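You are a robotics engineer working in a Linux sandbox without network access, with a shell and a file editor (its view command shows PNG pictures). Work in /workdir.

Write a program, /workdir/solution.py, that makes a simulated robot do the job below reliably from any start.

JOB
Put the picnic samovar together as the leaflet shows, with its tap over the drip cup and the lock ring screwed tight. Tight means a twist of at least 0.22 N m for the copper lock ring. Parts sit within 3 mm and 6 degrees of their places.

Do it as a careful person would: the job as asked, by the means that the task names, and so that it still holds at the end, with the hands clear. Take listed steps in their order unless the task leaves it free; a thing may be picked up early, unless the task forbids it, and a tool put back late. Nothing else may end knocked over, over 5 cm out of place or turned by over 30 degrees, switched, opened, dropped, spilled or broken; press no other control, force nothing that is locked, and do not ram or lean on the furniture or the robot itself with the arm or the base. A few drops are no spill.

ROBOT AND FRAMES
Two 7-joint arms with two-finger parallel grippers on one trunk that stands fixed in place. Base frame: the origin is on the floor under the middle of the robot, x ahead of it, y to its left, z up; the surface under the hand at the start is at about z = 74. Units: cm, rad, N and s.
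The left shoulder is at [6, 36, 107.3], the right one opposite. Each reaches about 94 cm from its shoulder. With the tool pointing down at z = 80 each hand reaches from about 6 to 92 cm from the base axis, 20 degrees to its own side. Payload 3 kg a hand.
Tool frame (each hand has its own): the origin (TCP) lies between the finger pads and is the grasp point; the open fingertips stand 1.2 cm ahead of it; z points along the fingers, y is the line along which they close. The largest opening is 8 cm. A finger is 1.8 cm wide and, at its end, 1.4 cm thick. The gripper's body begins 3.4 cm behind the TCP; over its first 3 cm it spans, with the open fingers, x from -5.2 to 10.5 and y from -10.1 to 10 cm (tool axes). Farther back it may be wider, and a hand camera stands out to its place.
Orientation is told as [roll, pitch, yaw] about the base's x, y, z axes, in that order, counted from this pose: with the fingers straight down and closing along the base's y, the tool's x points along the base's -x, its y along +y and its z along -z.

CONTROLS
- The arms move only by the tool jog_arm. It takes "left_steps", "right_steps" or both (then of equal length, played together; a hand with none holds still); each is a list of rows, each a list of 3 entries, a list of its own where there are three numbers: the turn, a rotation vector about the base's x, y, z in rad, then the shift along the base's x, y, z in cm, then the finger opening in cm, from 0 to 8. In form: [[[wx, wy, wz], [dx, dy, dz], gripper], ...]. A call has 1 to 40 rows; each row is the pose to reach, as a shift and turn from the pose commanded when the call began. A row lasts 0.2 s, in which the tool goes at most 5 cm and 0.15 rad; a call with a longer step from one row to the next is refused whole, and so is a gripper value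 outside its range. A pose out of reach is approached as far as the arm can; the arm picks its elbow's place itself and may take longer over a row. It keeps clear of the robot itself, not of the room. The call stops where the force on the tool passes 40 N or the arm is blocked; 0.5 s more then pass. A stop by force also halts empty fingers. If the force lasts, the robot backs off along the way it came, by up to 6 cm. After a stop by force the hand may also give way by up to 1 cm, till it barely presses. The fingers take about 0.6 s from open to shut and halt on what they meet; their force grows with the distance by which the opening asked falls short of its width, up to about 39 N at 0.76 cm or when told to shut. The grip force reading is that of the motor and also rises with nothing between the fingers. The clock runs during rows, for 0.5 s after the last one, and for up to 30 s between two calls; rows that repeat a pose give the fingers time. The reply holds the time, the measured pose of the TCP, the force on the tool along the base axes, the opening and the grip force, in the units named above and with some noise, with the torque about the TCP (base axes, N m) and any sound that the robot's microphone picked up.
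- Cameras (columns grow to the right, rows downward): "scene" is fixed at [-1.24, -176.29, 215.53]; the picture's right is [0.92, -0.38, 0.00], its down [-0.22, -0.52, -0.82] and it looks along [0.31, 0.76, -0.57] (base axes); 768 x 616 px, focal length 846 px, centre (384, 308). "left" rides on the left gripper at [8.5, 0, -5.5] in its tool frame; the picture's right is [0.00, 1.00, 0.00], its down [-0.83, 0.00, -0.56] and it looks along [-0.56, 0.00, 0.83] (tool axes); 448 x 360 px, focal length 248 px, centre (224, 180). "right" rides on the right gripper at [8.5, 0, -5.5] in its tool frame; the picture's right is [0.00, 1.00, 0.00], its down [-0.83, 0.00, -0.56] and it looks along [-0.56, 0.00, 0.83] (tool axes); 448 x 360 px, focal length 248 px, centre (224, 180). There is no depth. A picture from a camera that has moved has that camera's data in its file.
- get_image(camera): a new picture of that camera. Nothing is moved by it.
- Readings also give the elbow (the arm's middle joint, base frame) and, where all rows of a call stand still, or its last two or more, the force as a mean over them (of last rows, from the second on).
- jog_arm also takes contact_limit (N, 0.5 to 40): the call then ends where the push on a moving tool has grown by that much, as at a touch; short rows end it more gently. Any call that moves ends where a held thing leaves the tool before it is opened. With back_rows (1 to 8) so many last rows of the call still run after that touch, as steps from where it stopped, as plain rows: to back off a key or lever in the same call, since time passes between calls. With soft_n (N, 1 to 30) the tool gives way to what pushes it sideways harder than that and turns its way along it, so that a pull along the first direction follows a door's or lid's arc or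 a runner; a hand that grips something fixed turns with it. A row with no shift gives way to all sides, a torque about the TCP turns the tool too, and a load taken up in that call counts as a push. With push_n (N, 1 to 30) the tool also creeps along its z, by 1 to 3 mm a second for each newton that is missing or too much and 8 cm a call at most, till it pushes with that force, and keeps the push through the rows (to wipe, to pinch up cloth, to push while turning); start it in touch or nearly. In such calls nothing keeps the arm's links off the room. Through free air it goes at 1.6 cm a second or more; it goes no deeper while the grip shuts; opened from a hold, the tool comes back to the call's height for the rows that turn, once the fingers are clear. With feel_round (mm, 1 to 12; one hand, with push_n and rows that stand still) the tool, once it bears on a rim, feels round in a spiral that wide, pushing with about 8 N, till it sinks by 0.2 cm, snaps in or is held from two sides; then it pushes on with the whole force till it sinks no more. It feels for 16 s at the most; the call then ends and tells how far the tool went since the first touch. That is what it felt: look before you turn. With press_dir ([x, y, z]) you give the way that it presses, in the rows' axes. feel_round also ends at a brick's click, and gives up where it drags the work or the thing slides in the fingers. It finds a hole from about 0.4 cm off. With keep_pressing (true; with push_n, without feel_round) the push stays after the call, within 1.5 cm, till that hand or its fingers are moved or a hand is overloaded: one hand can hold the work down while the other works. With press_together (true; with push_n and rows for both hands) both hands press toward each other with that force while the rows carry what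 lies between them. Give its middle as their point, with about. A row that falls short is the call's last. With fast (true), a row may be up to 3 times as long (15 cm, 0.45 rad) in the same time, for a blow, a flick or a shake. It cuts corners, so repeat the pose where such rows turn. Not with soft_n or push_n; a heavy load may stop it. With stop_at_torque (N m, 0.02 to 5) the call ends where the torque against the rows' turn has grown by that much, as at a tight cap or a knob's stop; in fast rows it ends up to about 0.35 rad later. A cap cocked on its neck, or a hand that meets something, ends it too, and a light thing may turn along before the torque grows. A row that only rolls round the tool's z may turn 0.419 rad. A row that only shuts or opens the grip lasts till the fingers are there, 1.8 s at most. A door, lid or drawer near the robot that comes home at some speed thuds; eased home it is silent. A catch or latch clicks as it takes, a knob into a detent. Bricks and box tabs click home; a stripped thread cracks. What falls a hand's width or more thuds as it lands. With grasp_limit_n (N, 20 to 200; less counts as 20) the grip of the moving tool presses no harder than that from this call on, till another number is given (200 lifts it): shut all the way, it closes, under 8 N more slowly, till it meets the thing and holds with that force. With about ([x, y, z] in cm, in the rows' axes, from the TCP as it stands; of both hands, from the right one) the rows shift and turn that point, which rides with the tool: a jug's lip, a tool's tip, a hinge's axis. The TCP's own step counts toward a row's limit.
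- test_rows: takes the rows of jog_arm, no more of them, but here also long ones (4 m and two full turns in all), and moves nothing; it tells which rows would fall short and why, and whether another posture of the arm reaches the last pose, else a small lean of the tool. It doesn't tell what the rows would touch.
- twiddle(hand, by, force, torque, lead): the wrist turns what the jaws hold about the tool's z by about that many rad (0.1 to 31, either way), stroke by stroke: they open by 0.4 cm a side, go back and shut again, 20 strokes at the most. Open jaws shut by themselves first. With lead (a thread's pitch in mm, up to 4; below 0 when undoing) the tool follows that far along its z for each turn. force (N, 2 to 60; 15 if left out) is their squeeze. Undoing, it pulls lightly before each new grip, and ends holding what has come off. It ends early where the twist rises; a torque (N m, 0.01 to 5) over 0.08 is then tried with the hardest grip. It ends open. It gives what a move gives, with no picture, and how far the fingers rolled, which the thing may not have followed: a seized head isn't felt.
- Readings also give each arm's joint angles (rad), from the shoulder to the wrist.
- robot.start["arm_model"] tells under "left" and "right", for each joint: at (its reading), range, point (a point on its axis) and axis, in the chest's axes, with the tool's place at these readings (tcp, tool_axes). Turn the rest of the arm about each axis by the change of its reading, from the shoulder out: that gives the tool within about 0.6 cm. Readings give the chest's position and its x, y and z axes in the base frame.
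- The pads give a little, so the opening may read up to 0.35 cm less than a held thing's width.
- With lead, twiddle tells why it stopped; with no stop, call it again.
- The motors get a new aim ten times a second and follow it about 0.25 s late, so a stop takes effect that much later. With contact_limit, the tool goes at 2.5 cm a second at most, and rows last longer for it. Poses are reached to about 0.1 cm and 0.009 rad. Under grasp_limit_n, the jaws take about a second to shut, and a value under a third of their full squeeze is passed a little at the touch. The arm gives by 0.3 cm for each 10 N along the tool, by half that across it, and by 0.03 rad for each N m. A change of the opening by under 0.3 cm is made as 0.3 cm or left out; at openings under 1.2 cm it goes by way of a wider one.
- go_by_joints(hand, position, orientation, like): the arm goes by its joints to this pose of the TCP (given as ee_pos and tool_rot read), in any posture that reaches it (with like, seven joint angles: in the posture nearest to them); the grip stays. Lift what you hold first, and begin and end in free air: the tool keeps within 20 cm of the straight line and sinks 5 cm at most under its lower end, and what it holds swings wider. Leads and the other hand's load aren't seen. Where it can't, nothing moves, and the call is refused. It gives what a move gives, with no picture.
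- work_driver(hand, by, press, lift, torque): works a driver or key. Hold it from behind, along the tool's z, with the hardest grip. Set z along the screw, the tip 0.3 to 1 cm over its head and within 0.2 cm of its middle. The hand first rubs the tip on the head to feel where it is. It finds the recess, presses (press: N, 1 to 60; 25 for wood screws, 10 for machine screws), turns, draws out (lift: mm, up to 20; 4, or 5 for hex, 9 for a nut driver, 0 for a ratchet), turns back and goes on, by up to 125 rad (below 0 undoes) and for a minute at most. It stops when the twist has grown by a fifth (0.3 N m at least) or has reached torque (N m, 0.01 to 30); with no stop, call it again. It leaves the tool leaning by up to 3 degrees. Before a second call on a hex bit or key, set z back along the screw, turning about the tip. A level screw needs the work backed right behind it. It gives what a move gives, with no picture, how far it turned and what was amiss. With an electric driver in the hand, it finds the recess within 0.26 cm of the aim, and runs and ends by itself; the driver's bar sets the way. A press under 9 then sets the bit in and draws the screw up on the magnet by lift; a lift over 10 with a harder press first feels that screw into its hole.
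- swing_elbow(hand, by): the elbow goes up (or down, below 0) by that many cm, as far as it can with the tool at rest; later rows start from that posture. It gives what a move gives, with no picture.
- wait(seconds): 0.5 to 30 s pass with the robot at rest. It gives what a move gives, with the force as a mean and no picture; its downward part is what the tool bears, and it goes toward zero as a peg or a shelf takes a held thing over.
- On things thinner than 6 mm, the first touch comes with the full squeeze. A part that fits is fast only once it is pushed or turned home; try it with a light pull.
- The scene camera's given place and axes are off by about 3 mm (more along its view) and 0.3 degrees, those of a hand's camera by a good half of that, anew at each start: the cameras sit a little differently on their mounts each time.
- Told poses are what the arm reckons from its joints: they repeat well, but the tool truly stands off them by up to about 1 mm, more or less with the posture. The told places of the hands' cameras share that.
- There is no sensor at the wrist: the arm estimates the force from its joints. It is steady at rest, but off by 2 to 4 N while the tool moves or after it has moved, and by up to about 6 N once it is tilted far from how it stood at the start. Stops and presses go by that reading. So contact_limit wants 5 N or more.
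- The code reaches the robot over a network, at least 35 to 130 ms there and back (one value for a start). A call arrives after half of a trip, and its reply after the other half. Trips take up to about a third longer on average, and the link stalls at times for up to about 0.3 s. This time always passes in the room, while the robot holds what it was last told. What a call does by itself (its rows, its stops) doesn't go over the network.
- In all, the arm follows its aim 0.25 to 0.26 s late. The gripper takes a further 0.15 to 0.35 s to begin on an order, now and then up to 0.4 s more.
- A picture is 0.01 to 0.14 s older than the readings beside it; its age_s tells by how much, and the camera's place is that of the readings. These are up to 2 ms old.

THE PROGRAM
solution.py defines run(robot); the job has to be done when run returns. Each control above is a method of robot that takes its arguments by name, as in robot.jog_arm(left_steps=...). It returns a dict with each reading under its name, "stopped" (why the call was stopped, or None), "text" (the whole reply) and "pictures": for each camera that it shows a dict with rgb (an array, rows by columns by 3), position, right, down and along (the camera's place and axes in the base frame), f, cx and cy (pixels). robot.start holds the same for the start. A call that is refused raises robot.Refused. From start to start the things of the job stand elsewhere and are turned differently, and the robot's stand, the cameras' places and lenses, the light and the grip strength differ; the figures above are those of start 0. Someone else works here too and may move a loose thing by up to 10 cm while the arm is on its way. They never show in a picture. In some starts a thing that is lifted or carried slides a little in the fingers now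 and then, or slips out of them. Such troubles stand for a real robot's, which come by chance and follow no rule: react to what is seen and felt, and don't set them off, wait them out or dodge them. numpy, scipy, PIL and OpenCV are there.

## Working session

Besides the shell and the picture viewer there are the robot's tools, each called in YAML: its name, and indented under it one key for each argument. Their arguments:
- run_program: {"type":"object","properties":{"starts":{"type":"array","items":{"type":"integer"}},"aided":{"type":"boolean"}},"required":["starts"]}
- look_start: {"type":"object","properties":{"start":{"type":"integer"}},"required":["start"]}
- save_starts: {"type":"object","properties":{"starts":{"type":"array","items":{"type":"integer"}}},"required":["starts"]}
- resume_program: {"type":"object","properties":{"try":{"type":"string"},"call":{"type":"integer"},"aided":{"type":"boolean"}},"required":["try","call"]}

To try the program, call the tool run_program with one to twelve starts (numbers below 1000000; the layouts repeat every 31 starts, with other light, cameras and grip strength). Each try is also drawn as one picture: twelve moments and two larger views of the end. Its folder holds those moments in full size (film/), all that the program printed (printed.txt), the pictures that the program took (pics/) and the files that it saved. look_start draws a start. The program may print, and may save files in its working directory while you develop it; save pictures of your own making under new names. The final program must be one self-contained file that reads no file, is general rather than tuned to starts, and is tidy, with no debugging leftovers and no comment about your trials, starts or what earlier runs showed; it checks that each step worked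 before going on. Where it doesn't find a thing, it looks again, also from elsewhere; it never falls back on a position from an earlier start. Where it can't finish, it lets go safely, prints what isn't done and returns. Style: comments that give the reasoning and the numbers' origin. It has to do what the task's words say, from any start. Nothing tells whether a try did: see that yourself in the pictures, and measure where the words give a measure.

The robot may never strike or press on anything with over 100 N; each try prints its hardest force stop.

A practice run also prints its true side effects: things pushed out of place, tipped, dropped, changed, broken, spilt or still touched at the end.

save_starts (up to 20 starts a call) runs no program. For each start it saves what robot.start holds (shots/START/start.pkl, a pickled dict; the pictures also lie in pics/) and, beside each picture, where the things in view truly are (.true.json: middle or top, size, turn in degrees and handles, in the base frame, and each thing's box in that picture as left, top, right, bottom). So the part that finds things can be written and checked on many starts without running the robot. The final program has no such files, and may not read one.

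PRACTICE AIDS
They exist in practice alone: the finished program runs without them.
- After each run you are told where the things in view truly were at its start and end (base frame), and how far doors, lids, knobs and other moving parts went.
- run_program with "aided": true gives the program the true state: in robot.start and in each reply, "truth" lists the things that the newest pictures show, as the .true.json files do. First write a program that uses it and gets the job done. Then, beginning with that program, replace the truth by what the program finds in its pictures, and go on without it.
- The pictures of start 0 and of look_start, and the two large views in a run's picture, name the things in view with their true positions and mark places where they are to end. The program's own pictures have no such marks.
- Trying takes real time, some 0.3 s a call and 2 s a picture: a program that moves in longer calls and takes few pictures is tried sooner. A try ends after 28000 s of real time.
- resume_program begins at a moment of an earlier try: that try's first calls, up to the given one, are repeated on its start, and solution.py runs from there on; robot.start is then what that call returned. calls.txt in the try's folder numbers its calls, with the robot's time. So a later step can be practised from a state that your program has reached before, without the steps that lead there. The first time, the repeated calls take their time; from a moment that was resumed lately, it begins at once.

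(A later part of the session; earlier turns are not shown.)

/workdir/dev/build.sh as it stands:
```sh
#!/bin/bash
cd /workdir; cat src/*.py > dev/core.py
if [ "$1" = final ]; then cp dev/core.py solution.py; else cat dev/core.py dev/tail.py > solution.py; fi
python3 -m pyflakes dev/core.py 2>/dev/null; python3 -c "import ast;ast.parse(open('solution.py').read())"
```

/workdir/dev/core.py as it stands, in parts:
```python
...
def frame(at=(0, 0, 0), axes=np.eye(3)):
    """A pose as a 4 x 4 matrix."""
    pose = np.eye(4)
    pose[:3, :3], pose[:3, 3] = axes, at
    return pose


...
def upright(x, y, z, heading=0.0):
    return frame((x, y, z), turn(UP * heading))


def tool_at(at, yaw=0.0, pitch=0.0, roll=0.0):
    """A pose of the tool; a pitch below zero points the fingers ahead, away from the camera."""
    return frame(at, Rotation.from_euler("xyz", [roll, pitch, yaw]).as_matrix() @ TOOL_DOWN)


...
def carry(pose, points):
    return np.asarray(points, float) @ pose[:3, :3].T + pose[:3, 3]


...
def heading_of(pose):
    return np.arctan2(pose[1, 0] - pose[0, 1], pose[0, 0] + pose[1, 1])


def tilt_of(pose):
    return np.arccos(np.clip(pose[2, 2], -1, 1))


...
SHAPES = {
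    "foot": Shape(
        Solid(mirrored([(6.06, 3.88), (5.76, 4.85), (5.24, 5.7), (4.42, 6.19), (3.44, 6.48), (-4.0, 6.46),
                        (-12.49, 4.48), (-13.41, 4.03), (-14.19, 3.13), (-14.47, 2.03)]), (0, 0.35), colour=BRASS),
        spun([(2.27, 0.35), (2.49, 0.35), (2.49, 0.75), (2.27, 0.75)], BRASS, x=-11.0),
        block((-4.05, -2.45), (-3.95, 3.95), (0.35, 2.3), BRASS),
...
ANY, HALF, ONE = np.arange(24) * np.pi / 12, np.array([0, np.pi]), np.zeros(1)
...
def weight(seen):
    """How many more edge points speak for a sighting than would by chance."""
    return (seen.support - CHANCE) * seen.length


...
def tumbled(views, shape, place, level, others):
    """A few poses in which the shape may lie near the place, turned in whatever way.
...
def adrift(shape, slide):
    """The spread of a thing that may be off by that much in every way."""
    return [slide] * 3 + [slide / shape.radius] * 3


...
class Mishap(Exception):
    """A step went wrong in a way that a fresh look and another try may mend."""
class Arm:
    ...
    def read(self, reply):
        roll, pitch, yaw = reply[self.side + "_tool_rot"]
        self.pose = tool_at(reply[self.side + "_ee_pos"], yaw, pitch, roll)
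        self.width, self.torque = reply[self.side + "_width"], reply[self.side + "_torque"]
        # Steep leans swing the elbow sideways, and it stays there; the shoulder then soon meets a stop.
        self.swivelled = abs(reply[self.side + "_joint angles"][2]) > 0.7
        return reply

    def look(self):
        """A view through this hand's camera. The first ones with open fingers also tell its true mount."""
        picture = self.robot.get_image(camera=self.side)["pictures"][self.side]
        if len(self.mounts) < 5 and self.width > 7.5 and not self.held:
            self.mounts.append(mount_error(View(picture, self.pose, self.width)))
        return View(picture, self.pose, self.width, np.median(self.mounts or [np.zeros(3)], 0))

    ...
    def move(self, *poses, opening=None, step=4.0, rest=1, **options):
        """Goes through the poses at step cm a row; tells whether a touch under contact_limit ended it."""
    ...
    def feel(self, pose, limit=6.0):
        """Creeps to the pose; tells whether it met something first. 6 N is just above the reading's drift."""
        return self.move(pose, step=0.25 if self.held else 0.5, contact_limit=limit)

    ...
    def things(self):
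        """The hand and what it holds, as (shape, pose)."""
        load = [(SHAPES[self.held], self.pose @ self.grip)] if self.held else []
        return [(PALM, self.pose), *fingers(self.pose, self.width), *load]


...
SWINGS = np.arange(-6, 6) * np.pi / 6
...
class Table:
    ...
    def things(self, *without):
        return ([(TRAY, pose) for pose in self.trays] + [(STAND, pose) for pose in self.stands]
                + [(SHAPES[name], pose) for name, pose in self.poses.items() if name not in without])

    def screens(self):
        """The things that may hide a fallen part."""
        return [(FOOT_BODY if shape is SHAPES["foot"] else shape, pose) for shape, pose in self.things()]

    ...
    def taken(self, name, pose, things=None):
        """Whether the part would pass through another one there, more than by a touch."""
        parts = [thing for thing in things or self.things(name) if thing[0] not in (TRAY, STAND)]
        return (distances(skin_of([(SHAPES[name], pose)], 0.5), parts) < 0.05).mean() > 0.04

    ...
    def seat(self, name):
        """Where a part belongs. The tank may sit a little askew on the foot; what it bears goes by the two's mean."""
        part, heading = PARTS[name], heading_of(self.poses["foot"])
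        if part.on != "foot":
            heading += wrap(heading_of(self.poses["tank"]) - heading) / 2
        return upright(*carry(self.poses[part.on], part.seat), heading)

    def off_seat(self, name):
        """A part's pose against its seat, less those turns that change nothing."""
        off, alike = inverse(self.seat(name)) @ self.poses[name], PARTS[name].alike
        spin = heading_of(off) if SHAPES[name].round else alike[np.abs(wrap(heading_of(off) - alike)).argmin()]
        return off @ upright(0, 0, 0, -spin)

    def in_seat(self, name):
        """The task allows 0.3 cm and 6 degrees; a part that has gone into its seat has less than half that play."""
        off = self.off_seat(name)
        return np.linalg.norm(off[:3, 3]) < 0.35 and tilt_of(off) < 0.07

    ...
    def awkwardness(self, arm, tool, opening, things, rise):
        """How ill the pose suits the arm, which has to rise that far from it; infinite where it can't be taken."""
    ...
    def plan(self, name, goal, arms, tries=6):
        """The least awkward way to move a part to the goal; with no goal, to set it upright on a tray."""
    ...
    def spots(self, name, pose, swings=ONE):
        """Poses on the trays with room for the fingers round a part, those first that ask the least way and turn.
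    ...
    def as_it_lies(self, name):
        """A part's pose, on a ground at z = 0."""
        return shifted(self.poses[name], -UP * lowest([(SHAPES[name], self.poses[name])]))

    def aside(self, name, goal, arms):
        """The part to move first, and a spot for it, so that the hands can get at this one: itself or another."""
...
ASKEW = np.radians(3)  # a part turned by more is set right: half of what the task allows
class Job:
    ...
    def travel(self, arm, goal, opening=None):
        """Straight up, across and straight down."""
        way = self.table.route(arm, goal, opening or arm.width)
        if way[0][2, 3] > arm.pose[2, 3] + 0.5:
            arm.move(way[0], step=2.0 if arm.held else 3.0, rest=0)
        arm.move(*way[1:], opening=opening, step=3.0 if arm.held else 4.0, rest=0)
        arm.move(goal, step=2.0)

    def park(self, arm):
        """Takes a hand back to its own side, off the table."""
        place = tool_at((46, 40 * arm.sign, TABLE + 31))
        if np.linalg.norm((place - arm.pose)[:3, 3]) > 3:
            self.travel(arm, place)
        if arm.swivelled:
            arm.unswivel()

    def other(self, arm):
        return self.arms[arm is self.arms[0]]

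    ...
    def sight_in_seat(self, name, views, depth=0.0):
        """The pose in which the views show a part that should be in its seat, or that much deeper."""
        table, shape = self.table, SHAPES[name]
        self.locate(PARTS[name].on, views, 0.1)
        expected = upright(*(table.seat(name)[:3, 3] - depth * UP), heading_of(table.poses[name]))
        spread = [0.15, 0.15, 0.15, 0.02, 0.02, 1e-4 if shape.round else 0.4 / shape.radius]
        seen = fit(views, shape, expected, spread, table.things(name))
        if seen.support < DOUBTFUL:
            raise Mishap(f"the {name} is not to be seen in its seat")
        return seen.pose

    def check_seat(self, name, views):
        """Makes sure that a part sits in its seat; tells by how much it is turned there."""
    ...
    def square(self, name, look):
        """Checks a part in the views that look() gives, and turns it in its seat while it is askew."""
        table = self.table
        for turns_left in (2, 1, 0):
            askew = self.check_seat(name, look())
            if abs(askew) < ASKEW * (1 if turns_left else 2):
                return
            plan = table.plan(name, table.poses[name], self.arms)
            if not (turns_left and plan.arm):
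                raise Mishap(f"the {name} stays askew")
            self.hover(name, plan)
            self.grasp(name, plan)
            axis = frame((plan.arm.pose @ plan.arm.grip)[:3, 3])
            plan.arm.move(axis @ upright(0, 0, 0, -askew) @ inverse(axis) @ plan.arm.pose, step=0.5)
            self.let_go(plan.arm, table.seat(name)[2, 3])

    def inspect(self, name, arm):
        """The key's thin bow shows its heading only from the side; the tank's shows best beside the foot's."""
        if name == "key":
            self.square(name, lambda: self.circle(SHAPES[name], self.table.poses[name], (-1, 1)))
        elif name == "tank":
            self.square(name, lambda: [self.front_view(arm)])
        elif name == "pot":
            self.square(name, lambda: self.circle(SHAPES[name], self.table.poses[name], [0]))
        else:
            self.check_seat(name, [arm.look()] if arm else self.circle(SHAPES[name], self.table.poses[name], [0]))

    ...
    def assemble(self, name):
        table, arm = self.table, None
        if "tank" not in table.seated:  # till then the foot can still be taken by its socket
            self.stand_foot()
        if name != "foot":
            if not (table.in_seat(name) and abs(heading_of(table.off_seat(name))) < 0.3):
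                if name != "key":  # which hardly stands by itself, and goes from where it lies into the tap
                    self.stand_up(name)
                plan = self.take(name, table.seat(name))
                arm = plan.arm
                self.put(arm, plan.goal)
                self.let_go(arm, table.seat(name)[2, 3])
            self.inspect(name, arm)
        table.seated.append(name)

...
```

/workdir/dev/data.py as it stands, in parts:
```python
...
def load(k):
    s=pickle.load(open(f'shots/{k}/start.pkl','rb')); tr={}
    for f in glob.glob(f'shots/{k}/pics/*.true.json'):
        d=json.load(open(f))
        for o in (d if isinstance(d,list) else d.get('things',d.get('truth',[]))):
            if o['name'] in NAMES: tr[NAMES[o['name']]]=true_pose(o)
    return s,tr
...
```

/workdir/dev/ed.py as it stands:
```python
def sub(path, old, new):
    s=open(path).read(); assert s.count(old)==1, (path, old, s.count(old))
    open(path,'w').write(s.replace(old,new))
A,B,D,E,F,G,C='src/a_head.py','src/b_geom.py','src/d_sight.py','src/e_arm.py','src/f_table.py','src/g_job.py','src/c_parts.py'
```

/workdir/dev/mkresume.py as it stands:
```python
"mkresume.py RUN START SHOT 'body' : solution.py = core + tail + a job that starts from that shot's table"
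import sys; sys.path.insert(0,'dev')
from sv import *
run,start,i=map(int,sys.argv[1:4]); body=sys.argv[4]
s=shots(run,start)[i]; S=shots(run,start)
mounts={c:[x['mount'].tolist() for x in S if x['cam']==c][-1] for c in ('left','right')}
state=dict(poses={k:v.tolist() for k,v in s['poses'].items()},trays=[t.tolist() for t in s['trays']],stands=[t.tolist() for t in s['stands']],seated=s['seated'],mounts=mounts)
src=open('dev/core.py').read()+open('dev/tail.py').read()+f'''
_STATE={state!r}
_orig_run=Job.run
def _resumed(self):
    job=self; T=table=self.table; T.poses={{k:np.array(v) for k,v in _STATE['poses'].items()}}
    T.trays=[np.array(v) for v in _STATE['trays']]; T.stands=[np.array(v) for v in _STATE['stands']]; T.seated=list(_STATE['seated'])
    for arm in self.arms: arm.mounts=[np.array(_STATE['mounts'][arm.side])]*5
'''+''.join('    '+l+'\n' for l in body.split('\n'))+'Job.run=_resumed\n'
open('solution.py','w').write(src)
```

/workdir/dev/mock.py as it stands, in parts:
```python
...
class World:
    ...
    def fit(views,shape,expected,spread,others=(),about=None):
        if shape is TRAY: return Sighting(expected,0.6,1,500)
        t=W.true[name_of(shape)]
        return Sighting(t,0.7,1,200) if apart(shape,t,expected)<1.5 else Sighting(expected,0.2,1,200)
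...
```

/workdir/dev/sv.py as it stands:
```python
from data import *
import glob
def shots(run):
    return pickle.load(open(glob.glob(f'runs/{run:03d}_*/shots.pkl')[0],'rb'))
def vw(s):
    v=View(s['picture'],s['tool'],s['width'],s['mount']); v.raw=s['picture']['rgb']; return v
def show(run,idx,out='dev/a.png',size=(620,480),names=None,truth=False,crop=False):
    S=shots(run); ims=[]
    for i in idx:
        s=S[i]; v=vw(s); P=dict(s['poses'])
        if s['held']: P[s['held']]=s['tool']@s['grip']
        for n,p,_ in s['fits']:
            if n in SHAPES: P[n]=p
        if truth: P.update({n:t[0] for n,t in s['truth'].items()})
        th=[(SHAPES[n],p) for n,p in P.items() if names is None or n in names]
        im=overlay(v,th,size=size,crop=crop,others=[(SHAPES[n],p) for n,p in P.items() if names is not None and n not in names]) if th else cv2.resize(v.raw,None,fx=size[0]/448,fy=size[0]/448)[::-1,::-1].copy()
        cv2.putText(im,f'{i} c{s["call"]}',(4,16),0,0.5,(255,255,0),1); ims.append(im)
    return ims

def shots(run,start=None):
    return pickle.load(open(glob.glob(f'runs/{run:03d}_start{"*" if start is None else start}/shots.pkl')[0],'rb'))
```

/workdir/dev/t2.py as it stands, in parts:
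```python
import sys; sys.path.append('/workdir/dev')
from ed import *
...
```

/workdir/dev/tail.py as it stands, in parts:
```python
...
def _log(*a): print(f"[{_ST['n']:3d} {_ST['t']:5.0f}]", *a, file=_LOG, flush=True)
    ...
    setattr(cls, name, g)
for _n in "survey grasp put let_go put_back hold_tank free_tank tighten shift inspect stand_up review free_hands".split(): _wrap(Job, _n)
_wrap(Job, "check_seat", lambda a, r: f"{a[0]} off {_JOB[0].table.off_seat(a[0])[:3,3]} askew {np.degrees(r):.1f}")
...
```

```bash
cd /workdir; python - <<'EOF'
import sys; sys.path.insert(0,'dev')
from sv import *
S=shots(30,16); print([(i,s['call'],round(np.degrees(heading_of(s['truth']['key'][0])))) for i,s in enumerate(S) if 78<=i<88 and 'key' in s['truth']])
EOF
f() { sed -n '/TIGHTEN/,/FREE_TANK/p' runs/030_start$1/log.txt | sed 's/(left hand).*//; s/(right hand).*//' | cut -c1-170 | head -$2; }; f 43 19; f 35 44
```

```text
[(78, 310, -13), (79, 312, -13), (80, 317, -13), (81, 322, -13), (82, 329, -7), (83, 360, 23), (84, 363, 23), (85, 366, 23), (86, 370, 23), (87, 377, 23)]
[224   387] TIGHTEN
[225   391]   jog_ l 13  [45.94, 39.98, 104.94] [-0.012, 0.0, 0.004] F [-0.2, -1.8, -0.4] w 7.56 0.2  
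[226   392]   jog_ l 2  [46.08, 39.95, 105.05] [0.007, 0.0, 0.004] F [-0.6, -2.1, -0.1] w 7.56 0.1  
[226   392] HOLD_TANK right 
[227   396]   jog_ r 15  [72.08, -13.14, 93.24] [0.005, -1.094, 1.356] F [-0.5, -2.6, 0.4] w 7.99 0.1  
[228   397]   jog_ r 2  [72.06, -13.13, 91.54] [-0.007, -1.101, 1.367] F [0.2, -2.9, 0.9] w 7.99 0.2  
[229   397]   look 59 right
[229   397]     fit tank [59] s0.25 sup 0.47 sh 0.82 n450 [74.82 -0.19 79.15] h-11.2 t0.0 d[ 0.03  0.02 -0.05] ERR [ 0.02  0.1  -0.05] h0.8 tt0
[230   398]   jog_ r 3  [72.81, -10.44, 90.16] [-0.005, -1.101, 1.386] F [0.3, -2.3, 1.5] w 7.99 0.0  
[231   400]   jog_ r 7 {'contact_limit': 8} [73.34, -7.83, 88.82] [-0.005, -1.101, 1.377] F [0.9, -2.9, 0.5] w 7.99 0.0  
[232   403]   jog_ r 3  [73.33, -7.83, 88.81] [-0.005, -1.101, 1.379] F [0.7, -3.2, 0.2] w 5.67 16.2  
[233   404]   jog_ r 3  [73.38, -7.87, 88.81] [0.003, -1.101, 1.379] F [-0.5, -2.8, 0.3] w 5.67 16.3  
[234   408]   jog_ l 13  [74.89, -0.22, 100.47] [0.002, 0.004, 0.838] F [0.4, -0.8, -0.1] w 7.56 0.0  
[235   409]   jog_ l 2  [74.88, -0.21, 100.45] [-0.002, -0.005, 0.836] F [0.0, -1.3, -0.1] w 7.56 0.0  
[236   409]   look 60 left
[236   409]     fit ring [60] s0.1 sup 0.75 sh 0.68 n122 [74.96 -0.18 93.06] h-25.6 t0.0 d[ 0.11  0.03 -0.04] ERR [ 0.06  0.12 -0.04] h0.0 tt0
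[237   410]   jog_ l 4  [74.95, -0.16, 96.49] [0.002, 0.005, 0.847] F [1.1, -0.4, -0.4] w 7.56 0.1  
[238   412]   jog_ l 6 {'contact_limit': 8} [74.89, -0.14, 94.43] [-0.002, -0.004, 0.838] F [0.7, -0.9, -0.2] w 7.56 0.0  
[239   414]   jog_ l 3 {'grasp_limit_n': 20} [74.91, -0.17, 94.44] [0.0, -0.005, 0.836] F [1.4, -1.2, 0.2] w 5.43 16.4  
[327   506] TIGHTEN
[328   510]   jog_ l 14  [46.11, 39.92, 104.96] [-0.002, 0.002, -0.003] F [0.4, 0.4, 0.1] w 7.55 0.0  
[329   512]   jog_ l 2  [45.88, 40.05, 104.97] [-0.002, 0.002, 0.005] F [0.7, -1.2, -0.2] w 7.55 0.1  
[329   512] HOLD_TANK right 
[330   516]   jog_ r 16  [71.94, -14.58, 93.75] [-0.003, -1.1, 1.433] F [-0.2, -0.6, -0.1] w 7.99 0.1  
[331   517]   jog_ r 3  [71.93, -14.72, 91.47] [-0.003, -1.099, 1.435] F [2.2, -0.2, -1.3] w 7.99 0.1  
[332   517]   look 81 right
[332   517]     fit tank [81] s0.25 sup 0.50 sh 0.83 n457 [73.87 -1.39 79.13] h-6.9 t0.0 d[ 0.12  0.22 -0.07] ERR [ 0.03  0.11 -0.07] h1.1 tt0
[333   518]   jog_ r 3  [72.64, -11.75, 90.16] [0.002, -1.098, 1.45] F [-0.1, -2.2, -1.0] w 7.99 0.0  
[334   520]   jog_ r 7 {'contact_limit': 8} [72.89, -9.17, 88.89] [0.002, -1.098, 1.45] F [0.5, -1.5, -0.7] w 7.99 0.1  
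[335   522]   jog_ r 3  [72.89, -9.17, 88.89] [0.0, -1.098, 1.45] F [0.8, -1.8, -1.0] w 5.66 20.0  
[336   523]   jog_ r 2  [72.89, -9.18, 88.89] [0.0, -1.099, 1.45] F [0.4, -1.5, 1.5] w 5.66 20.1  
[337   526]   jog_ l 14  [73.93, -1.32, 100.48] [0.008, 0.0, 0.822] F [1.8, 0.5, 0.1] w 7.55 0.1  
[338   528]   jog_ l 2  [73.96, -1.51, 100.46] [-0.002, -0.003, 0.82] F [-0.3, 0.8, 0.2] w 7.55 0.1  
[339   528]   look 82 left
[339   528]     fit ring [82] s0.1 sup 0.65 sh 0.72 n128 [73.85 -1.6  92.98] h-22.0 t0.0 d[-0.09 -0.18 -0.12] ERR [-0.05 -0.1  -0.12] h0.0 tt0
[340   529]   jog_ l 4  [73.79, -1.6, 96.46] [-0.002, -0.003, 0.82] F [0.3, -0.1, 0.2] w 7.55 0.1  
[341   531]   jog_ l 6 {'contact_limit': 8} [73.92, -1.62, 94.44] [-0.005, 0.005, 0.82] F [-0.2, -0.4, -0.3] w 7.55 0.1  
[342   533]   jog_ l 3 {'grasp_limit_n': 20} [73.88, -1.57, 94.45] [-0.004, 0.005, 0.82] F [-0.3, 0.8, -0.3] w 5.44 19.1  
[343   541]   jog_ l 32 {'stop_at_torque': 0.5} [73.89, -1.64, 94.23] [0.009, 0.0, 3.007] F [-1.0, -1.6, 0.5] w 5.4 18.1  
[344   543]   jog_ l 3  [73.87, -1.59, 94.32] [-0.001, 0.002, 3.007] F [1.1, -0.5, 0.3] w 6.51 0.1  
[345   550]   jog_ l 32  [73.87, -1.6, 94.31] [0.004, -0.005, 0.824] F [1.5, -1.1, -0.4] w 6.51 0.2  
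[346   552]   jog_ l 3 {'grasp_limit_n': 20} [73.89, -1.6, 94.33] [0.004, -0.005, 0.824] F [2.3, -1.3, 0.2] w 5.51 19.7  
[347   559]   jog_ l 32 {'stop_at_torque': 0.5} [73.78, -1.63, 94.18] [0.005, 0.002, 3.0] F [-1.5, 0.1, 0.2] w 5.48 19.5  
[348   560]   jog_ l 3  [73.81, -1.6, 94.2] [0.0, 0.004, 3.002] F [0.1, 0.5, 0.8] w 6.47 0.0  
[349   567]   jog_ l 32  [73.87, -1.65, 94.15] [-0.004, -0.003, 0.822] F [0.8, -0.5, 0.3] w 6.47 0.0  
[350   569]   jog_ l 3 {'grasp_limit_n': 20} [73.87, -1.65, 94.15] [-0.003, -0.004, 0.823] F [0.9, -0.5, 0.4] w 5.55 19.3  
[351   576]   jog_ l 32 {'stop_at_torque': 0.5} [73.77, -1.63, 94.03] [0.009, 0.005, 3.0] F [-0.9, -1.1, -0.4] w 5.55 19.5  
[352   578]   jog_ l 3  [73.82, -1.55, 94.04] [-0.002, -0.001, 3.0] F [0.4, 0.2, -0.5] w 6.55 0.1  
[353   585]   jog_ l 32  [73.88, -1.59, 94.06] [0.005, 0.005, 0.824] F [1.7, -0.4, 1.2] w 6.55 0.0  
[354   586]   jog_ l 3 {'grasp_limit_n': 20} [73.89, -1.59, 94.07] [0.005, 0.005, 0.824] F [1.3, -0.4, 1.2] w 5.59 19.7  
[355   594]   jog_ l 32 {'stop_at_torque': 0.5} [73.8, -1.66, 93.95] [0.005, -0.003, 3.004] F [-3.3, -0.4, 1.4] w 5.59 19.1  
[356   596]   jog_ l 3  [73.78, -1.66, 93.94] [0.005, -0.003, 3.0] F [0.6, 1.1, 0.4] w 6.47 0.1  
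[357   603]   jog_ l 32  [73.86, -1.61, 93.92] [-0.009, 0.002, 0.824] F [0.6, -0.6, 0.1] w 6.47 0.0  
[358   605]   jog_ l 3 {'grasp_limit_n': 20} [73.88, -1.61, 93.91] [-0.009, 0.002, 0.824] F [0.4, -0.6, 0.3] w 5.59 18.8  
[359   616]   jog_ l 40 {'stop_at_torque': 0.25} [73.86, -1.69, 93.88] [0.0, -0.002, -0.723] F [0.0, -3.8, -0.7] w 5.55 18.2  
[360   622]   jog_ l 40 {'stop_at_torque': 0.25} [73.93, -1.42, 93.89] [0.002, 0.0, -1.864] F [1.4, -0.5, 0.3] w 5.4 18.4 stopped in row 31 
[361   625]   jog_ l 10  [73.96, -1.38, 93.89] [0.002, 0.0, -1.899] F [0.2, 0.3, -0.1] w 5.4 17.9  
[362   626]   jog_ l 3  [73.97, -1.38, 93.89] [0.002, 0.0, -1.916] F [0.0, 0.0, -1.3] w 6.51 0.1  
[362   626] TWIST 0.52
[363   628]   jog_ l 3 {'grasp_limit_n': 200} [73.96, -1.38, 93.89] [0.002, 0.0, -1.916] F [0.1, -0.1, -1.4] w 7.51 0.1  
[364   630]   jog_ l 6  [73.94, -1.39, 99.85] [0.0, 0.0, -1.916] F [0.8, -0.4, -0.6] w 7.51 0.1  
[364   630] FREE_TANK right
```

```bash
cd /workdir; python - <<'EOF'
import sys; sys.path.append('/workdir/dev')
from ed import *
sub(G,'''        spread = [0.15, 0.15, 0.15, 0.02, 0.02, 1e-4 if shape.round else 0.4 / shape.radius]
        seen = fit(views, shape, expected, spread, table.things(name))
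''','''        spread = [0.15, 0.15, 0.15, 0.02, 0.02, 1e-4 if shape.round else 0.4 / shape.radius]
        spins = ANY[:12] if name == "key" else ONE  # it sits so loosely that any jolt of the tank turns it
        seen = max((fit(views, shape, expected @ upright(0, 0, 0, spin), spread, table.things(name)) for spin in spins),
                   key=weight)
''')
sub(G,'''        for turns_left in (2, 1, 0):
            askew = self.check_seat(name, look())
            if abs(askew) < ASKEW * (1 if turns_left else 2):
                return
            plan''','''        for turns_left in (3, 2, 1, 0):
            askew = self.check_seat(name, look())
            if abs(askew) < ASKEW * (1 if turns_left else 2):
                return
            if name == "key" and abs(askew) > 0.55 and turns_left:
                self.sweep_key(np.sign(askew))
                continue
            plan''')
sub(G,'''    def inspect(self, name, arm):''','''    def sweep_key(self, side):
        """Brings round a key that is turned so far that the palm would meet the tank in grasping it.

        The shut fingertips pass 0.6 cm in front of its axis, toward that side, and take the bow's front edge
        along till it is within about 0.3 rad of square. At this lean their corner is 1.33 cm ahead of the TCP."""
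        table = self.table
        start, end = (table.seat("key") @ tool_at((-0.6 - 1.33, side * y, 4.6), pitch=-0.45) for y in (-3, 1))
        arm = min(self.arms, key=lambda arm: table.awkwardness(arm, start, 0, table.things(), 0))
        self.park(self.other(arm))
        self.travel(arm, start @ frame((0, 0, -4)), opening=0)
        for pose in (start, end):
            if arm.feel(pose):
                raise Mishap("the fingers met something beside the key")
        arm.move(end @ frame((0, 0, -4)), step=1.5)

    def inspect(self, name, arm):''')
sub(G,'''            if not (table.in_seat(name) and abs(heading_of(table.off_seat(name))) < 0.3):''','''            if not (table.in_seat(name) and (name == "key" or abs(heading_of(table.off_seat(name))) < 0.3)):''')
EOF
sh dev/build.sh; cat > dev/t.py <<'EOF'
from sv import *
from mock import World
import time
NOOKS=[(-11,0,2.2),(-6,0,1),*((x,s*y,1) for x,y in ((-12,4),(-8.5,3.5),(-5.5,4.5),(-2,5.5),(2,5.5)) for s in (-1,1))]
for k in (14,34):
    S=shots(30,k); L=open(f'runs/030_start{k}/log.txt').read().split('\n')
    j=[i for i,l in enumerate(L) if 'STUDIED key NOT' in l][0]; idx=eval(L[j-1].split('fit key ')[1].split(' s0')[0]); s=S[idx[-1]]
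    job=Job(World(k,{})); T=job.table; T.poses=dict(s['poses']); T.trays=s['trays']; T.stands=s['stands']; T.seated=s['seated']
    close=[vw(S[i]) for i in idx]; shape=SHAPES['key']; screens=T.screens(); print(k,idx,'true',s['truth'].get('key',[np.eye(4)])[0][:3,3],[v.eye.round(0) for v in close])
    best=[]
    for place in carry(T.poses['foot'],NOOKS):
        t0=time.time(); poses=tumbled(close,shape,place,T.level,[])
        F=[fit(close,shape,p,adrift(shape,0.25),screens) for p in poses]; b=max(F,key=weight); best+=F
        print('  ',place,f'{time.time()-t0:.0f}s rank {[f is b for f in F].index(True)} sup {b.support:.2f} sh {b.share:.2f} n{b.length} w{weight(b):.0f}',carry(b.pose,shape.middle),round(np.degrees(tilt_of(b.pose))),T.taken('key',b.pose,screens))
    b=max((f for f in best if not T.taken('key',f.pose,screens)),key=weight); np.save(f'dev/key{k}.npy',b.pose); T.poses['key']=b.pose
    p=T.plan('key',T.seat('key'),job.arms); print('  plan',p.cost)
    try: print('  aside',T.aside('key',T.seat('key'),job.arms)[0])
    except Mishap as e: print(e)
EOF
python dev/t.py
```

```text
14 [61, 62, 63] true [71.2  2.5 73.5] [array([ 61.,   5., 100.]), array([ 56.,  -3., 100.]), array([ 60., -10., 102.])]
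   [62.22 -1.89 76.2 ] 5s rank 0 sup 0.30 sh 0.79 n196 w9 [61.69 -3.96 76.2 ] 16 True
   [67.11 -2.95 75.  ] 5s rank 0 sup 0.40 sh 0.52 n103 w16 [69.64 -3.86 76.47] 26 True
   [60.39 -5.59 75.  ] 5s rank 3 sup 0.24 sh 0.94 n249 w-3 [60.41 -4.45 75.98] 50 True
   [62.09  2.23 75.  ] 5s rank 2 sup 0.28 sh 1.00 n266 w8 [62.94  2.07 74.82] 75 False
   [63.92 -5.84 75.  ] 5s rank 3 sup 0.30 sh 0.62 n151 w8 [62.7  -4.5  75.29] 98 True
   [65.41  1.   75.  ] 4s rank 6 sup 0.31 sh 1.00 n271 w16 [64.13  2.11 74.92] 79 False
   [66.64 -7.46 75.  ] 5s rank 0 sup 0.22 sh 0.95 n203 w-6 [64.51 -4.31 76.18] 116 True
   [68.55  1.34 75.  ] 5s rank 6 sup 0.21 sh 0.93 n159 w-6 [65.12 -0.08 75.62] 55 False
   [69.85 -9.18 75.  ] 5s rank 2 sup 0.41 sh 0.45 n92 w15 [71.66 -7.64 76.04] 59 True
   [72.18  1.57 75.  ] 5s rank 6 sup 0.34 sh 1.00 n282 w26 [71.44  2.66 74.83] 86 False
   [ 73.76 -10.03  75.  ] 5s rank 2 sup 0.33 sh 0.69 n95 w8 [72.9  -8.55 77.91] 62 False
   [76.09  0.72 75.  ] 4s rank 0 sup 0.57 sh 0.35 n29 w9 [76.02 -1.25 76.95] 40 True
  plan inf
neither hand can take the key where it liesTraceback (most recent call last):
  File "/workdir/dev/t.py", line 8, in <module>
    job=Job(World(k,{})); T=job.table; T.poses=dict(s['poses']); T.trays=s['trays']; T.stands=s['stands']; T.seated=s['seated']
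            ~~~~~^^^^^^
  File "/workdir/dev/mock.py", line 8, in __init__
    st,tr=load(k); s2,tr2=load(k+31); tr={**tr2,**tr}; s.start=st; s.true=tr; s.rng=np.random.default_rng(seed)
                          ~~~~^^^^^^
  File "/workdir/dev/data.py", line 12, in load
    s=pickle.load(open(f'shots/{k}/start.pkl','rb')); tr={}
                  ~~~~^^^^^^^^^^^^^^^^^^^^^^^^^^^^^
FileNotFoundError: [Errno 2] No such file or directory: 'shots/65/start.pkl'
```

```bash
cd /workdir; sed -i 's/World(k,{})/World(k%31,{})/; s/for k in (14,34)/for k in (34,)/' dev/t.py; python dev/t.py; cat > dev/t2.py <<'EOF'
from sv import *
from mock import World
for k in (14,34):
    S=shots(30,k); s=S[62]
    job=Job(World(k%31,{})); T=job.table; T.poses=dict(s['poses']); T.trays=s['trays']; T.stands=s['stands']; T.seated=list(s['seated'])
    T.poses['key']=np.load(f'dev/key{k}.npy')
    T.seated.remove('tank')
    for spot in itertools.islice(T.spots('tank',T.as_it_lies('tank'),SWINGS),40):
        if T.plan('tank',spot,job.arms).arm: break
    print(k,'tank to',spot[:3,3]); T.poses['tank']=spot
    for spot in itertools.islice(T.spots('key',T.as_it_lies('key'),SWINGS),0,60,10):
        p=T.plan('key',spot,job.arms); print('  ',spot[:3,3],p.cost,p.width)
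EOF
python dev/t2.py; cat dev/mock.py | head -50
```

```text
34 [55, 56, 57] true [65.9  2.7 74.7] [array([ 64.,  10., 100.]), array([59.,  3., 99.]), array([ 63.,  -5., 102.])]
   [65.54  2.98 76.2 ] 5s rank 6 sup 0.42 sh 0.93 n232 w39 [65.97  2.76 76.05] 59 True
   [70.44  2.01 75.  ] 4s rank 7 sup 0.32 sh 0.86 n191 w13 [68.21  2.35 76.18] 85 True
   [63.78 -0.75 75.  ] 4s rank 7 sup 0.22 sh 0.94 n227 w-7 [64.2   0.54 76.01] 40 True
   [65.33  7.1  75.  ] 4s rank 2 sup 0.29 sh 1.00 n253 w10 [66.86  7.08 74.63] 76 False
   [67.31 -0.94 75.  ] 4s rank 7 sup 0.18 sh 0.62 n144 w-10 [65.57  0.31 74.99] 71 True
   [68.67  5.93 75.  ] 4s rank 4 sup 0.24 sh 1.00 n242 w-2 [68.2   7.14 74.54] 79 False
   [70.06 -2.5  75.  ] 5s rank 7 sup 0.19 sh 1.00 n285 w-18 [68.33 -2.84 74.64] 79 False
   [71.81  6.33 75.  ] 4s rank 3 sup 0.20 sh 1.00 n279 w-15 [73.01  7.15 74.59] 74 False
   [73.3  -4.16 75.  ] 4s rank 2 sup 0.40 sh 0.86 n118 w18 [74.17 -2.69 77.21] 12 True
   [75.44  6.63 75.  ] 4s rank 3 sup 0.27 sh 0.99 n168 w3 [75.02  5.83 76.64] 31 False
   [77.22 -4.94 75.  ] 4s rank 7 sup 0.30 sh 0.38 n31 w2 [78.88 -4.55 76.92] 141 False
   [79.36  5.85 75.  ] 4s rank 7 sup 0.53 sh 0.37 n28 w8 [79.18  3.88 75.77] 128 True
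  plan inf
neither hand can take the key where it lies
14 tank to [76.62 10.77 74.6 ]
   [68.2  14.08 75.6 ] inf None
   [85.72 16.93 75.6 ] inf None
   [66.43 18.24 75.6 ] inf None
   [73.27 23.04 75.6 ] inf None
   [82.07 19.33 75.6 ] inf None
   [86.46 21.07 75.6 ] inf None
34 tank to [78.36 21.24 74.6 ]
   [65.44 24.54 75.05] 32.21371537650785 5.160542368419414
   [72.67 30.86 75.05] 30.264077201766163 5.160542368419414
   [72.23 32.08 75.05] 18.17350786129772 5.138687916960393
   [71.23 32.92 75.05] 19.082020897673893 5.138687916960393
   [72.42 36.85 75.05] 17.628337391722226 5.138687916960393
   [64.24 25.15 75.05] inf None
"""Kinematic stand-in with true-pose vision: finds coding errors and planning dead ends."""
from data import *
import core, traceback
NAME={id(s):n for n,s in SHAPES.items()}
class World:
    class Refused(Exception): pass
    def __init__(s,k,drops,seed=0):
        st,tr=load(k); s2,tr2=load(k+31); tr={**tr2,**tr}; s.start=st; s.true=tr; s.rng=np.random.default_rng(seed)
        s.tool={h:tool_of(st,h) for h in('left','right')}; s.w={h:8.0 for h in s.tool}; s.hold={}; s.drops=dict(drops); s.n=0; s.went=0; s.wound=False; s.rolled=0; s.pic=st['pictures']['left']
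    def reply(s,**k):
        r=dict(stopped=None,text='',**k) if 'text' not in k and 'stopped' not in k else {**dict(stopped=None,text=''),**k}
        for h,T in s.tool.items():
            r[h+'_ee_pos']=T[:3,3]; r[h+'_tool_rot']=Rotation.from_matrix(T[:3,:3]@TOOL_DOWN).as_euler('xyz'); r[h+'_width']=s.w[h]; r[h+'_joint angles']=[0]*7; r[h+'_torque']=[0,0,0.1+0.5*(s.wound and h in s.hold)]
        return r
    def test_rows(s,**k): return dict(text='every row is in reach')
    def get_image(s,camera): return dict(pictures={camera:s.pic})
    def twiddle(s,hand,**k):
        s.true['ring']=at_height(s.true['ring'],s.true['tank'][2,3]+13.3); s.tool[hand]=at_height(s.tool[hand],s.true['ring'][2,3]+1.35); return s.reply(text='rose to the torque')
    def jog_arm(s,**k):
        s.n+=1; h='left' if 'left_steps' in k else 'right'; T0=s.tool[h]; prev=np.zeros(6)
        for w,d,g in k[h+'_steps']:
            if np.linalg.norm(np.subtract(d,prev[3:]))>5 or np.linalg.norm(turn_vector(turn(w)@turn(prev[:3]).T))>0.15: raise s.Refused('long step')
            step=np.linalg.norm(np.subtract(d,prev[3:])); dr=np.linalg.norm(turn_vector(turn(w)@turn(prev[:3]).T)); prev=np.r_[w,d]
            s.tool[h]=frame(T0[:3,3]+d,turn(w)@T0[:3,:3])
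            if 'grasp_limit_n' in k and g==0: s.hold[h]=None; s.w[h]=5.5
            elif h in s.hold and s.hold[h] is None:
                s.rolled+=dr; s.true['ring']=at_height(s.true['ring'],s.true['tank'][2,3]+13.9-0.6*min(s.rolled/18.85,1)); s.wound=s.rolled>18.85
                if g>6: del s.hold[h]; s.w[h]=g
                if s.wound and 'stop_at_torque' in k: return s.reply(stopped='torque')
            elif h in s.hold:
                n,G=s.hold[h]; new=s.tool[h]@G
                if n=='foot':
                    for o in s.job.table.seated:
                        if o!='foot': s.true[o]=new@inverse(s.true['foot'])@s.true[o]
                s.true[n]=new; s.went+=step
                if g>s.w[h]+0.2:
                    del s.hold[h]; s.w[h]=g; s.settle(n)
                elif n in s.drops and s.went>10:
                    tilt=s.drops.pop(n); del s.hold[h]; s.w[h]=0; s.fall(n,tilt); return s.reply(stopped='the held thing left the tool')
            elif g<s.w[h]-1e-6 and (g==0 or abs(g-5.3)<1e-6):
                if g==0:
                    n,p=s.lastplan; s.hold[h]=(n,inverse(s.tool[h])@s.true[n]); s.w[h]=p.width; s.went=0
                else: s.w[h]=5.6
            elif not (abs(g-5.3)<1e-6): s.w[h]=g
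        return s.reply()
    def settle(s,n):
        T=s.job.table; p=s.true[n]
        if n!='foot' and PARTS[n].on in T.seated and np.linalg.norm(T.seat(n)[:3,3]-p[:3,3])<1: s.true[n]=upright(*T.seat(n)[:3,3],heading_of(p)); return
        if tilt_of(p)<0.6: s.true[n]=T.grounded(n,upright(*p[:3,3],heading_of(p)))
        else: s.true[n]=rest(T,n,p)
```

```bash
cd /workdir; cat > dev/body.py <<'EOF'
_SPY[:]=['key']
job.inspect('key',None)
for side,more in ((1,1.0),(-1,0.4),(-1,1.3)):
    arm=job.arms[0]; job.park(job.arms[1]); seat=T.seat('key'); at=lambda x,y: seat@tool_at((x-1.33,side*y,4.6),pitch=-0.45)
    _log('UPSET',side,more); job.travel(arm,at(-1.2,2.2)@frame((0,0,-4)),opening=0); arm.feel(at(-1.2,2.2)); arm.feel(at(0.9,2.2)); arm.move(at(-1,2.4),step=1)
    arm.feel(at(-0.7,-3.2)@frame((0,0,-4))); arm.feel(at(-0.7,-3.2)); arm.feel(at(-0.7,-3.2+more+0.3)); arm.move(arm.pose@frame((0,0,-4)),step=1.5)
    _log('UPSET DONE'); job.inspect('key',None)
EOF
python - <<'EOF'
import sys; sys.path.append('/workdir/dev')
from ed import *
sub('/workdir/dev/tail.py','stand_up review','stand_up sweep_key review')
EOF
python dev/mkresume.py 30 16 85 "$(cat dev/body.py)"
```

```text
(no output)
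```

resume_program:
  try: "030_start16"
  call: 363
  aided: true

```text
start 16: the program ran to its end; ended at 946 s after 168 calls; force stops 0; side effects: none; picture: runs/035_start16/film.png
truly, at the start (base frame, cm): samovar foot middle [80.3, -3.3, 77.0], turned -103.0 degrees; ash drawer middle [66.8, -22.9, 75.6], turned -93.0 degrees; samovar tank middle [77.9, 38.0, 82.5], turned -85.0 degrees; iron grate middle [74.9, 25.2, 76.0], turned -85.0 degrees; samovar ring lid middle [84.7, -34.5, 75.9], turned -93.0 degrees; tap key middle [66.0, 24.4, 77.2], turned -85.0 degrees; brass drip cup middle [64.9, 31.3, 75.9], turned -85.0 degrees; samovar crown middle [74.6, -35.9, 76.1], turned -93.0 degrees; blue china cover middle [66.1, -34.9, 76.1], turned -93.0 degrees; blue china pot middle [79.9, -22.0, 77.5], turned -93.0 degrees; copper lock ring middle [63.8, 39.8, 75.2], turned -85.0 degrees; china teapot tray middle [76.5, -28.0, 74.7], turned -93.0 degrees; samovar tank tray middle [75.2, 33.8, 74.9], turned -85.0 degrees
truly, at the end (base frame, cm): samovar foot middle [70.1, 5.6, 77.0], turned -102.0 degrees; ash drawer middle [73.8, 2.5, 75.4], turned -102.0 degrees; samovar tank middle [71.4, 4.8, 87.1], turned -95.0 degrees; samovar ring lid middle [74.4, 4.5, 91.2], turned -26.0 degrees; tap key middle [65.8, 5.3, 84.4], turned 70.0 degrees; brass drip cup middle [63.7, 7.0, 75.7], turned -82.0 degrees; samovar crown middle [74.6, -35.9, 76.1], turned -93.0 degrees; blue china cover middle [66.1, -34.9, 76.1], turned -93.0 degrees; blue china pot middle [79.8, -22.0, 77.5], turned -94.0 degrees; copper lock ring middle [74.3, 4.6, 93.1], turned -108.0 degrees; samovar tank tray middle [75.2, 33.8, 74.9], turned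 -85.0 degrees; china teapot tray middle [76.5, -28.0, 74.7], turned -93.0 degrees
Not done: the key sits off its seat
calls 168 time 945.6 pictures 28
```

```bash
cd /workdir; grep "UPSET\|SWEEP\|CHECK_SEAT\|MISHAP\|contact_limit\|GRASP\|PLAN\|fit tank" runs/035_start16/log.txt | sed 's/(left hand).*measured one//; s/(right hand).*measured one//' | cut -c1-200
```

```text
[  7   663]     fit tank [0, 1] s0.1 sup 0.50 sh 0.55 n937 [74.37  4.57 79.14] h-12.3 t0.0 d[ 0.17  0.02 -0.06] ERR [ 0.07  0.02 -0.06] h0.7 tt0
[  7   663] CHECK_SEAT key off [0. 0. 0.] askew 36.1
[  7   663] SWEEP_KEY 
[ 10   670]   jog_ l 9 {'contact_limit': 6.0} [63.49, 3.89, 86.43] [-0.002, -0.447, -0.208] F [0.9, -1.5, -0.4] w 0.0 24.9   key=23[66.1  6.4 81.8]t0
[ 11   672]   jog_ l 9 {'contact_limit': 6.0} [64.37, 7.79, 86.38] [0.0, -0.447, -0.217] F [2.1, -2.0, -0.1] w 0.0 24.5   key=-1[66.   6.4 81.8]t0
[ 19   683]     fit tank [2, 3] s0.1 sup 0.50 sh 0.61 n1013 [74.37  4.58 79.11] h-12.1 t0.0 d[ 0.01  0.   -0.09] ERR [ 0.08  0.02 -0.09] h0.9 tt0
[ 19   683] CHECK_SEAT key off [-0.06  0.06  0.  ] askew 11.7
[ 19   683] PLAN key cost 5.1 right grasp [ 0.08 -0.44 -0.2 ] w2.46 put [ 0.08 -0.44 -0.2 ] goal [66.    6.43 81.8 ] h-0.3 t0.0
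[ 23   693] GRASP key 
[ 24   696]   jog_ r 10 {'contact_limit': 8} [66.01, 6.42, 88.96] [-0.202, -0.441, 0.08] F [0.9, 0.6, 0.9] w 4.5 0.0   key=-1[66.   6.4 81.8]t0
[ 26   698]   jog_ r 8 {'contact_limit': 8} [66.17, 6.39, 85.82] [-0.202, -0.441, 0.08] F [0.2, 1.2, -0.1] w 4.5 0.1   key=-1[66.   6.4 81.8]t0
[ 40   721]     fit tank [6, 7] s0.1 sup 0.49 sh 0.67 n1096 [74.38  4.58 79.12] h-12.5 t0.0 d[-0.19  0.02 -0.08] ERR [ 0.09  0.03 -0.08] h0.5 tt0
[ 40   721] CHECK_SEAT key off [-0.02  0.08  0.  ] askew 0.4
[ 40   721] UPSET 1 1.0
[ 43   728]   jog_ l 9 {'contact_limit': 6.0} [64.09, 9.11, 86.41] [-0.002, -0.456, -0.213] F [2.9, -2.4, -1.1] w 0.0 22.9   key=-13[66.1  6.5 81.8]t0
[ 44   730]   jog_ l 6 {'contact_limit': 6.0} [66.08, 8.7, 86.43] [-0.002, -0.441, -0.215] F [1.5, -0.6, -1.6] w 0.0 23.7   key=-70[66.1  6.5 81.8]t1
[ 46   735]   jog_ l 15 {'contact_limit': 6.0} [61.66, 4.06, 89.98] [0.001, -0.45, -0.21] F [2.1, -1.2, -1.9] w 0.0 22.9   key=-72[66.1  6.5 81.8]t0
[ 47   737]   jog_ l 10 {'contact_limit': 6.0} [63.41, 3.75, 86.41] [0.001, -0.45, -0.21] F [0.5, -1.0, 0.2] w 0.0 23.4   key=-72[66.1  6.5 81.8]t0
[ 48   739]   jog_ l 4 {'contact_limit': 6.0} [63.72, 4.98, 86.44] [0.002, -0.45, -0.216] F [1.7, -2.1, -1.6] w 0.0 23.2   key=-79[66.1  6.5 81.8]t2
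[ 49   740] UPSET DONE
[ 57   750]     fit tank [8, 9] s0.1 sup 0.51 sh 0.58 n975 [74.37  4.57 79.13] h-12.7 t0.0 d[-0.01 -0.01 -0.07] ERR [ 0.07  0.02 -0.07] h0.3 tt0
[ 57   750] CHECK_SEAT key off [-0.04  0.01  0.  ] askew -69.7
[ 57   750] SWEEP_KEY 
[ 60   758]   jog_ l 9 {'contact_limit': 6.0} [64.77, 9.83, 86.41] [0.0, -0.457, -0.211] F [0.0, 0.4, -0.7] w 0.0 24.7   key=-83[66.   6.5 81.8]t0
[ 61   760]   jog_ l 10 {'contact_limit': 6.0} [64.0, 5.87, 86.38] [0.0, -0.445, -0.211] F [1.6, 0.3, -1.4] w 0.0 25.0   key=-23[66.   6.2 81.8]t0
[ 69   771]     fit tank [10, 11] s0.1 sup 0.45 sh 0.61 n1022 [74.39  4.54 79.15] h-11.2 t0.0 d[ 0.02 -0.03 -0.05] ERR [ 0.07 -0.01 -0.05] h-0.2 tt0
[ 69   771] CHECK_SEAT key off [-0.07  0.01  0.  ] askew -11.7
[ 69   771] PLAN key cost 4.7 left grasp [-0.49 -0.44  0.2 ] w2.46 put [-0.49 -0.44  0.2 ] goal [65.98  6.22 81.8 ] h156.8 t0.0
[ 71   776] GRASP key 
[ 72   779]   jog_ l 10 {'contact_limit': 8} [66.02, 6.23, 89.0] [0.197, -0.442, -0.492] F [2.4, -1.4, -1.5] w 4.46 0.1   key=-23[66.   6.2 81.8]t0
[ 74   781]   jog_ l 8 {'contact_limit': 8} [65.92, 6.2, 85.8] [0.2, -0.434, -0.487] F [1.9, -1.0, -1.9] w 4.46 0.1   key=-23[66.   6.2 81.8]t0
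[ 86   800]     fit tank [14, 15] s0.1 sup 0.50 sh 0.60 n987 [74.37  4.57 79.1 ] h-10.8 t0.0 d[-0.    0.11 -0.1 ] ERR [ 0.05  0.02 -0.1 ] h0.2 tt0
[ 86   800] CHECK_SEAT key off [ 0.02 -0.06  0.  ] askew 1.7
[ 86   800] UPSET -1 0.4
[ 89   807]   jog_ l 9 {'contact_limit': 6.0} [63.11, 4.53, 86.4] [0.002, -0.447, -0.201] F [1.9, -0.6, -2.2] w 0.0 24.4   key=-11[66.   6.1 81.8]t0
[ 90   809]   jog_ l 6 {'contact_limit': 6.0} [65.16, 4.07, 86.38] [0.002, -0.447, -0.201] F [1.3, 0.3, -1.1] w 0.0 25.0   key=41[66.1  6.2 81.8]t2
[ 92   814]   jog_ l 15 {'contact_limit': 6.0} [63.01, 10.07, 90.04] [0.002, -0.449, -0.199] F [2.1, -1.8, -2.1] w 0.0 24.8   key=43[66.   6.1 81.8]t0
[ 93   816]   jog_ l 10 {'contact_limit': 6.0} [64.63, 9.68, 86.42] [0.002, -0.449, -0.201] F [2.1, -0.3, 0.0] w 0.0 25.4   key=43[66.   6.1 81.8]t0
[ 94   817]   jog_ l 3 {'contact_limit': 6.0} [64.43, 8.96, 86.36] [-0.005, -0.454, -0.189] F [2.6, -1.2, -1.0] w 0.0 24.9   key=43[66.   6.1 81.8]t0
[ 95   819] UPSET DONE
[102   828]     fit tank [16, 17] s0.1 sup 0.51 sh 0.60 n1012 [74.35  4.58 79.13] h-10.8 t0.0 d[-0.02  0.   -0.07] ERR [ 0.03  0.03 -0.07] h0.2 tt0
[102   828] CHECK_SEAT key off [-0.02 -0.04  0.  ] askew 54.3
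[102   828] SWEEP_KEY 
[105   836]   jog_ l 10 {'contact_limit': 6.0} [63.54, 3.65, 86.44] [0.002, -0.45, -0.195] F [1.0, -0.9, -0.6] w 0.0 22.1   key=43[66.   6.1 81.8]t0
[106   838]   jog_ l 9 {'contact_limit': 6.0} [64.32, 7.48, 86.3] [0.002, -0.449, -0.204] F [1.9, -1.6, 0.2] w 0.0 22.7   key=0[66.   6.2 81.8]t0
[115   849]     fit tank [18, 19] s0.1 sup 0.49 sh 0.61 n1009 [74.36  4.58 79.1 ] h-11.0 t0.0 d[ 0.01 -0.   -0.1 ] ERR [ 0.04  0.02 -0.1 ] h0.0 tt0
[115   849] CHECK_SEAT key off [-0.03 -0.    0.  ] askew 12.7
[115   849] PLAN key cost 5.1 right grasp [ 0.11 -0.44 -0.2 ] w2.46 put [ 0.11 -0.44 -0.2 ] goal [65.97  6.2  81.8 ] h1.3 t0.0
[119   859] GRASP key 
[120   861]   jog_ r 10 {'contact_limit': 8} [65.93, 6.18, 89.0] [-0.196, -0.445, 0.105] F [-1.0, 0.8, -1.4] w 4.45 0.1   key=0[66.   6.2 81.8]t0
[122   864]   jog_ r 8 {'contact_limit': 8} [66.22, 6.14, 85.79] [-0.197, -0.443, 0.096] F [-1.4, 1.0, -1.1] w 4.45 0.1   key=0[66.   6.2 81.8]t0
[136   888]     fit tank [22, 23] s0.1 sup 0.50 sh 0.66 n1074 [74.36  4.56 79.11] h-11.0 t0.0 d[-0.15  0.02 -0.09] ERR [ 0.05  0.01 -0.09] h0.0 tt0
[136   888] CHECK_SEAT key off [-0.04  0.08  0.  ] askew 0.6
[136   888] UPSET -1 1.3
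[139   896]   jog_ l 10 {'contact_limit': 6.0} [63.06, 4.55, 86.38] [-0.004, -0.442, -0.203] F [1.0, -1.5, -0.8] w 0.0 24.8   key=-13[66.   6.3 81.8]t0
[140   898]   jog_ l 6 {'contact_limit': 6.0} [65.21, 4.08, 86.37] [-0.003, -0.454, -0.192] F [2.3, -0.5, -2.2] w 0.0 24.9   key=42[66.   6.2 81.8]t1
[142   903]   jog_ l 15 {'contact_limit': 6.0} [62.92, 10.06, 90.0] [0.004, -0.448, -0.204] F [1.4, -2.2, -2.5] w 0.0 24.8   key=46[66.   6.2 81.8]t0
[143   905]   jog_ l 10 {'contact_limit': 6.0} [64.72, 9.71, 86.43] [-0.003, -0.455, -0.201] F [2.9, -1.4, -1.7] w 0.0 25.4   key=46[66.   6.2 81.8]t0
[144   907]   jog_ l 5 {'contact_limit': 6.0} [64.3, 8.16, 86.41] [0.0, -0.45, -0.196] F [0.7, -1.1, -0.6] w 0.0 24.9   key=76[65.9  6.1 81.8]t0
[145   908] UPSET DONE
[152   918]     fit tank [24, 25] s0.1 sup 0.52 sh 0.60 n1006 [74.37  4.58 79.12] h-10.3 t0.0 d[ 0.01  0.02 -0.08] ERR [ 0.05  0.03 -0.08] h0.7 tt0
[152   918] CHECK_SEAT key off [-0.01  0.05  0.  ] askew -90.0
[152   918] SWEEP_KEY 
[155   925]   jog_ l 9 {'contact_limit': 6.0} [64.6, 9.41, 86.46] [-0.004, -0.45, -0.192] F [1.3, -1.4, -0.8] w 0.0 24.7   key=78[65.9  6.1 81.8]t0
[156   927]   jog_ l 9 {'contact_limit': 6.0} [63.98, 5.43, 86.35] [0.004, -0.456, -0.195] F [2.4, 0.4, -1.7] w 0.0 24.9   key=160[65.8  5.3 81.8]t0
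[164   938]     fit tank [26, 27] s0.1 sup 0.36 sh 0.60 n1019 [74.35  4.57 79.12] h-9.6 t0.0 d[-0.02 -0.01 -0.08] ERR [ 0.09  0.02 -0.08] h-4.6 tt0
[164   938] MISHAP in check_seat the key sits off its seat
[164   938] MISHAP in inspect the key sits off its seat
```

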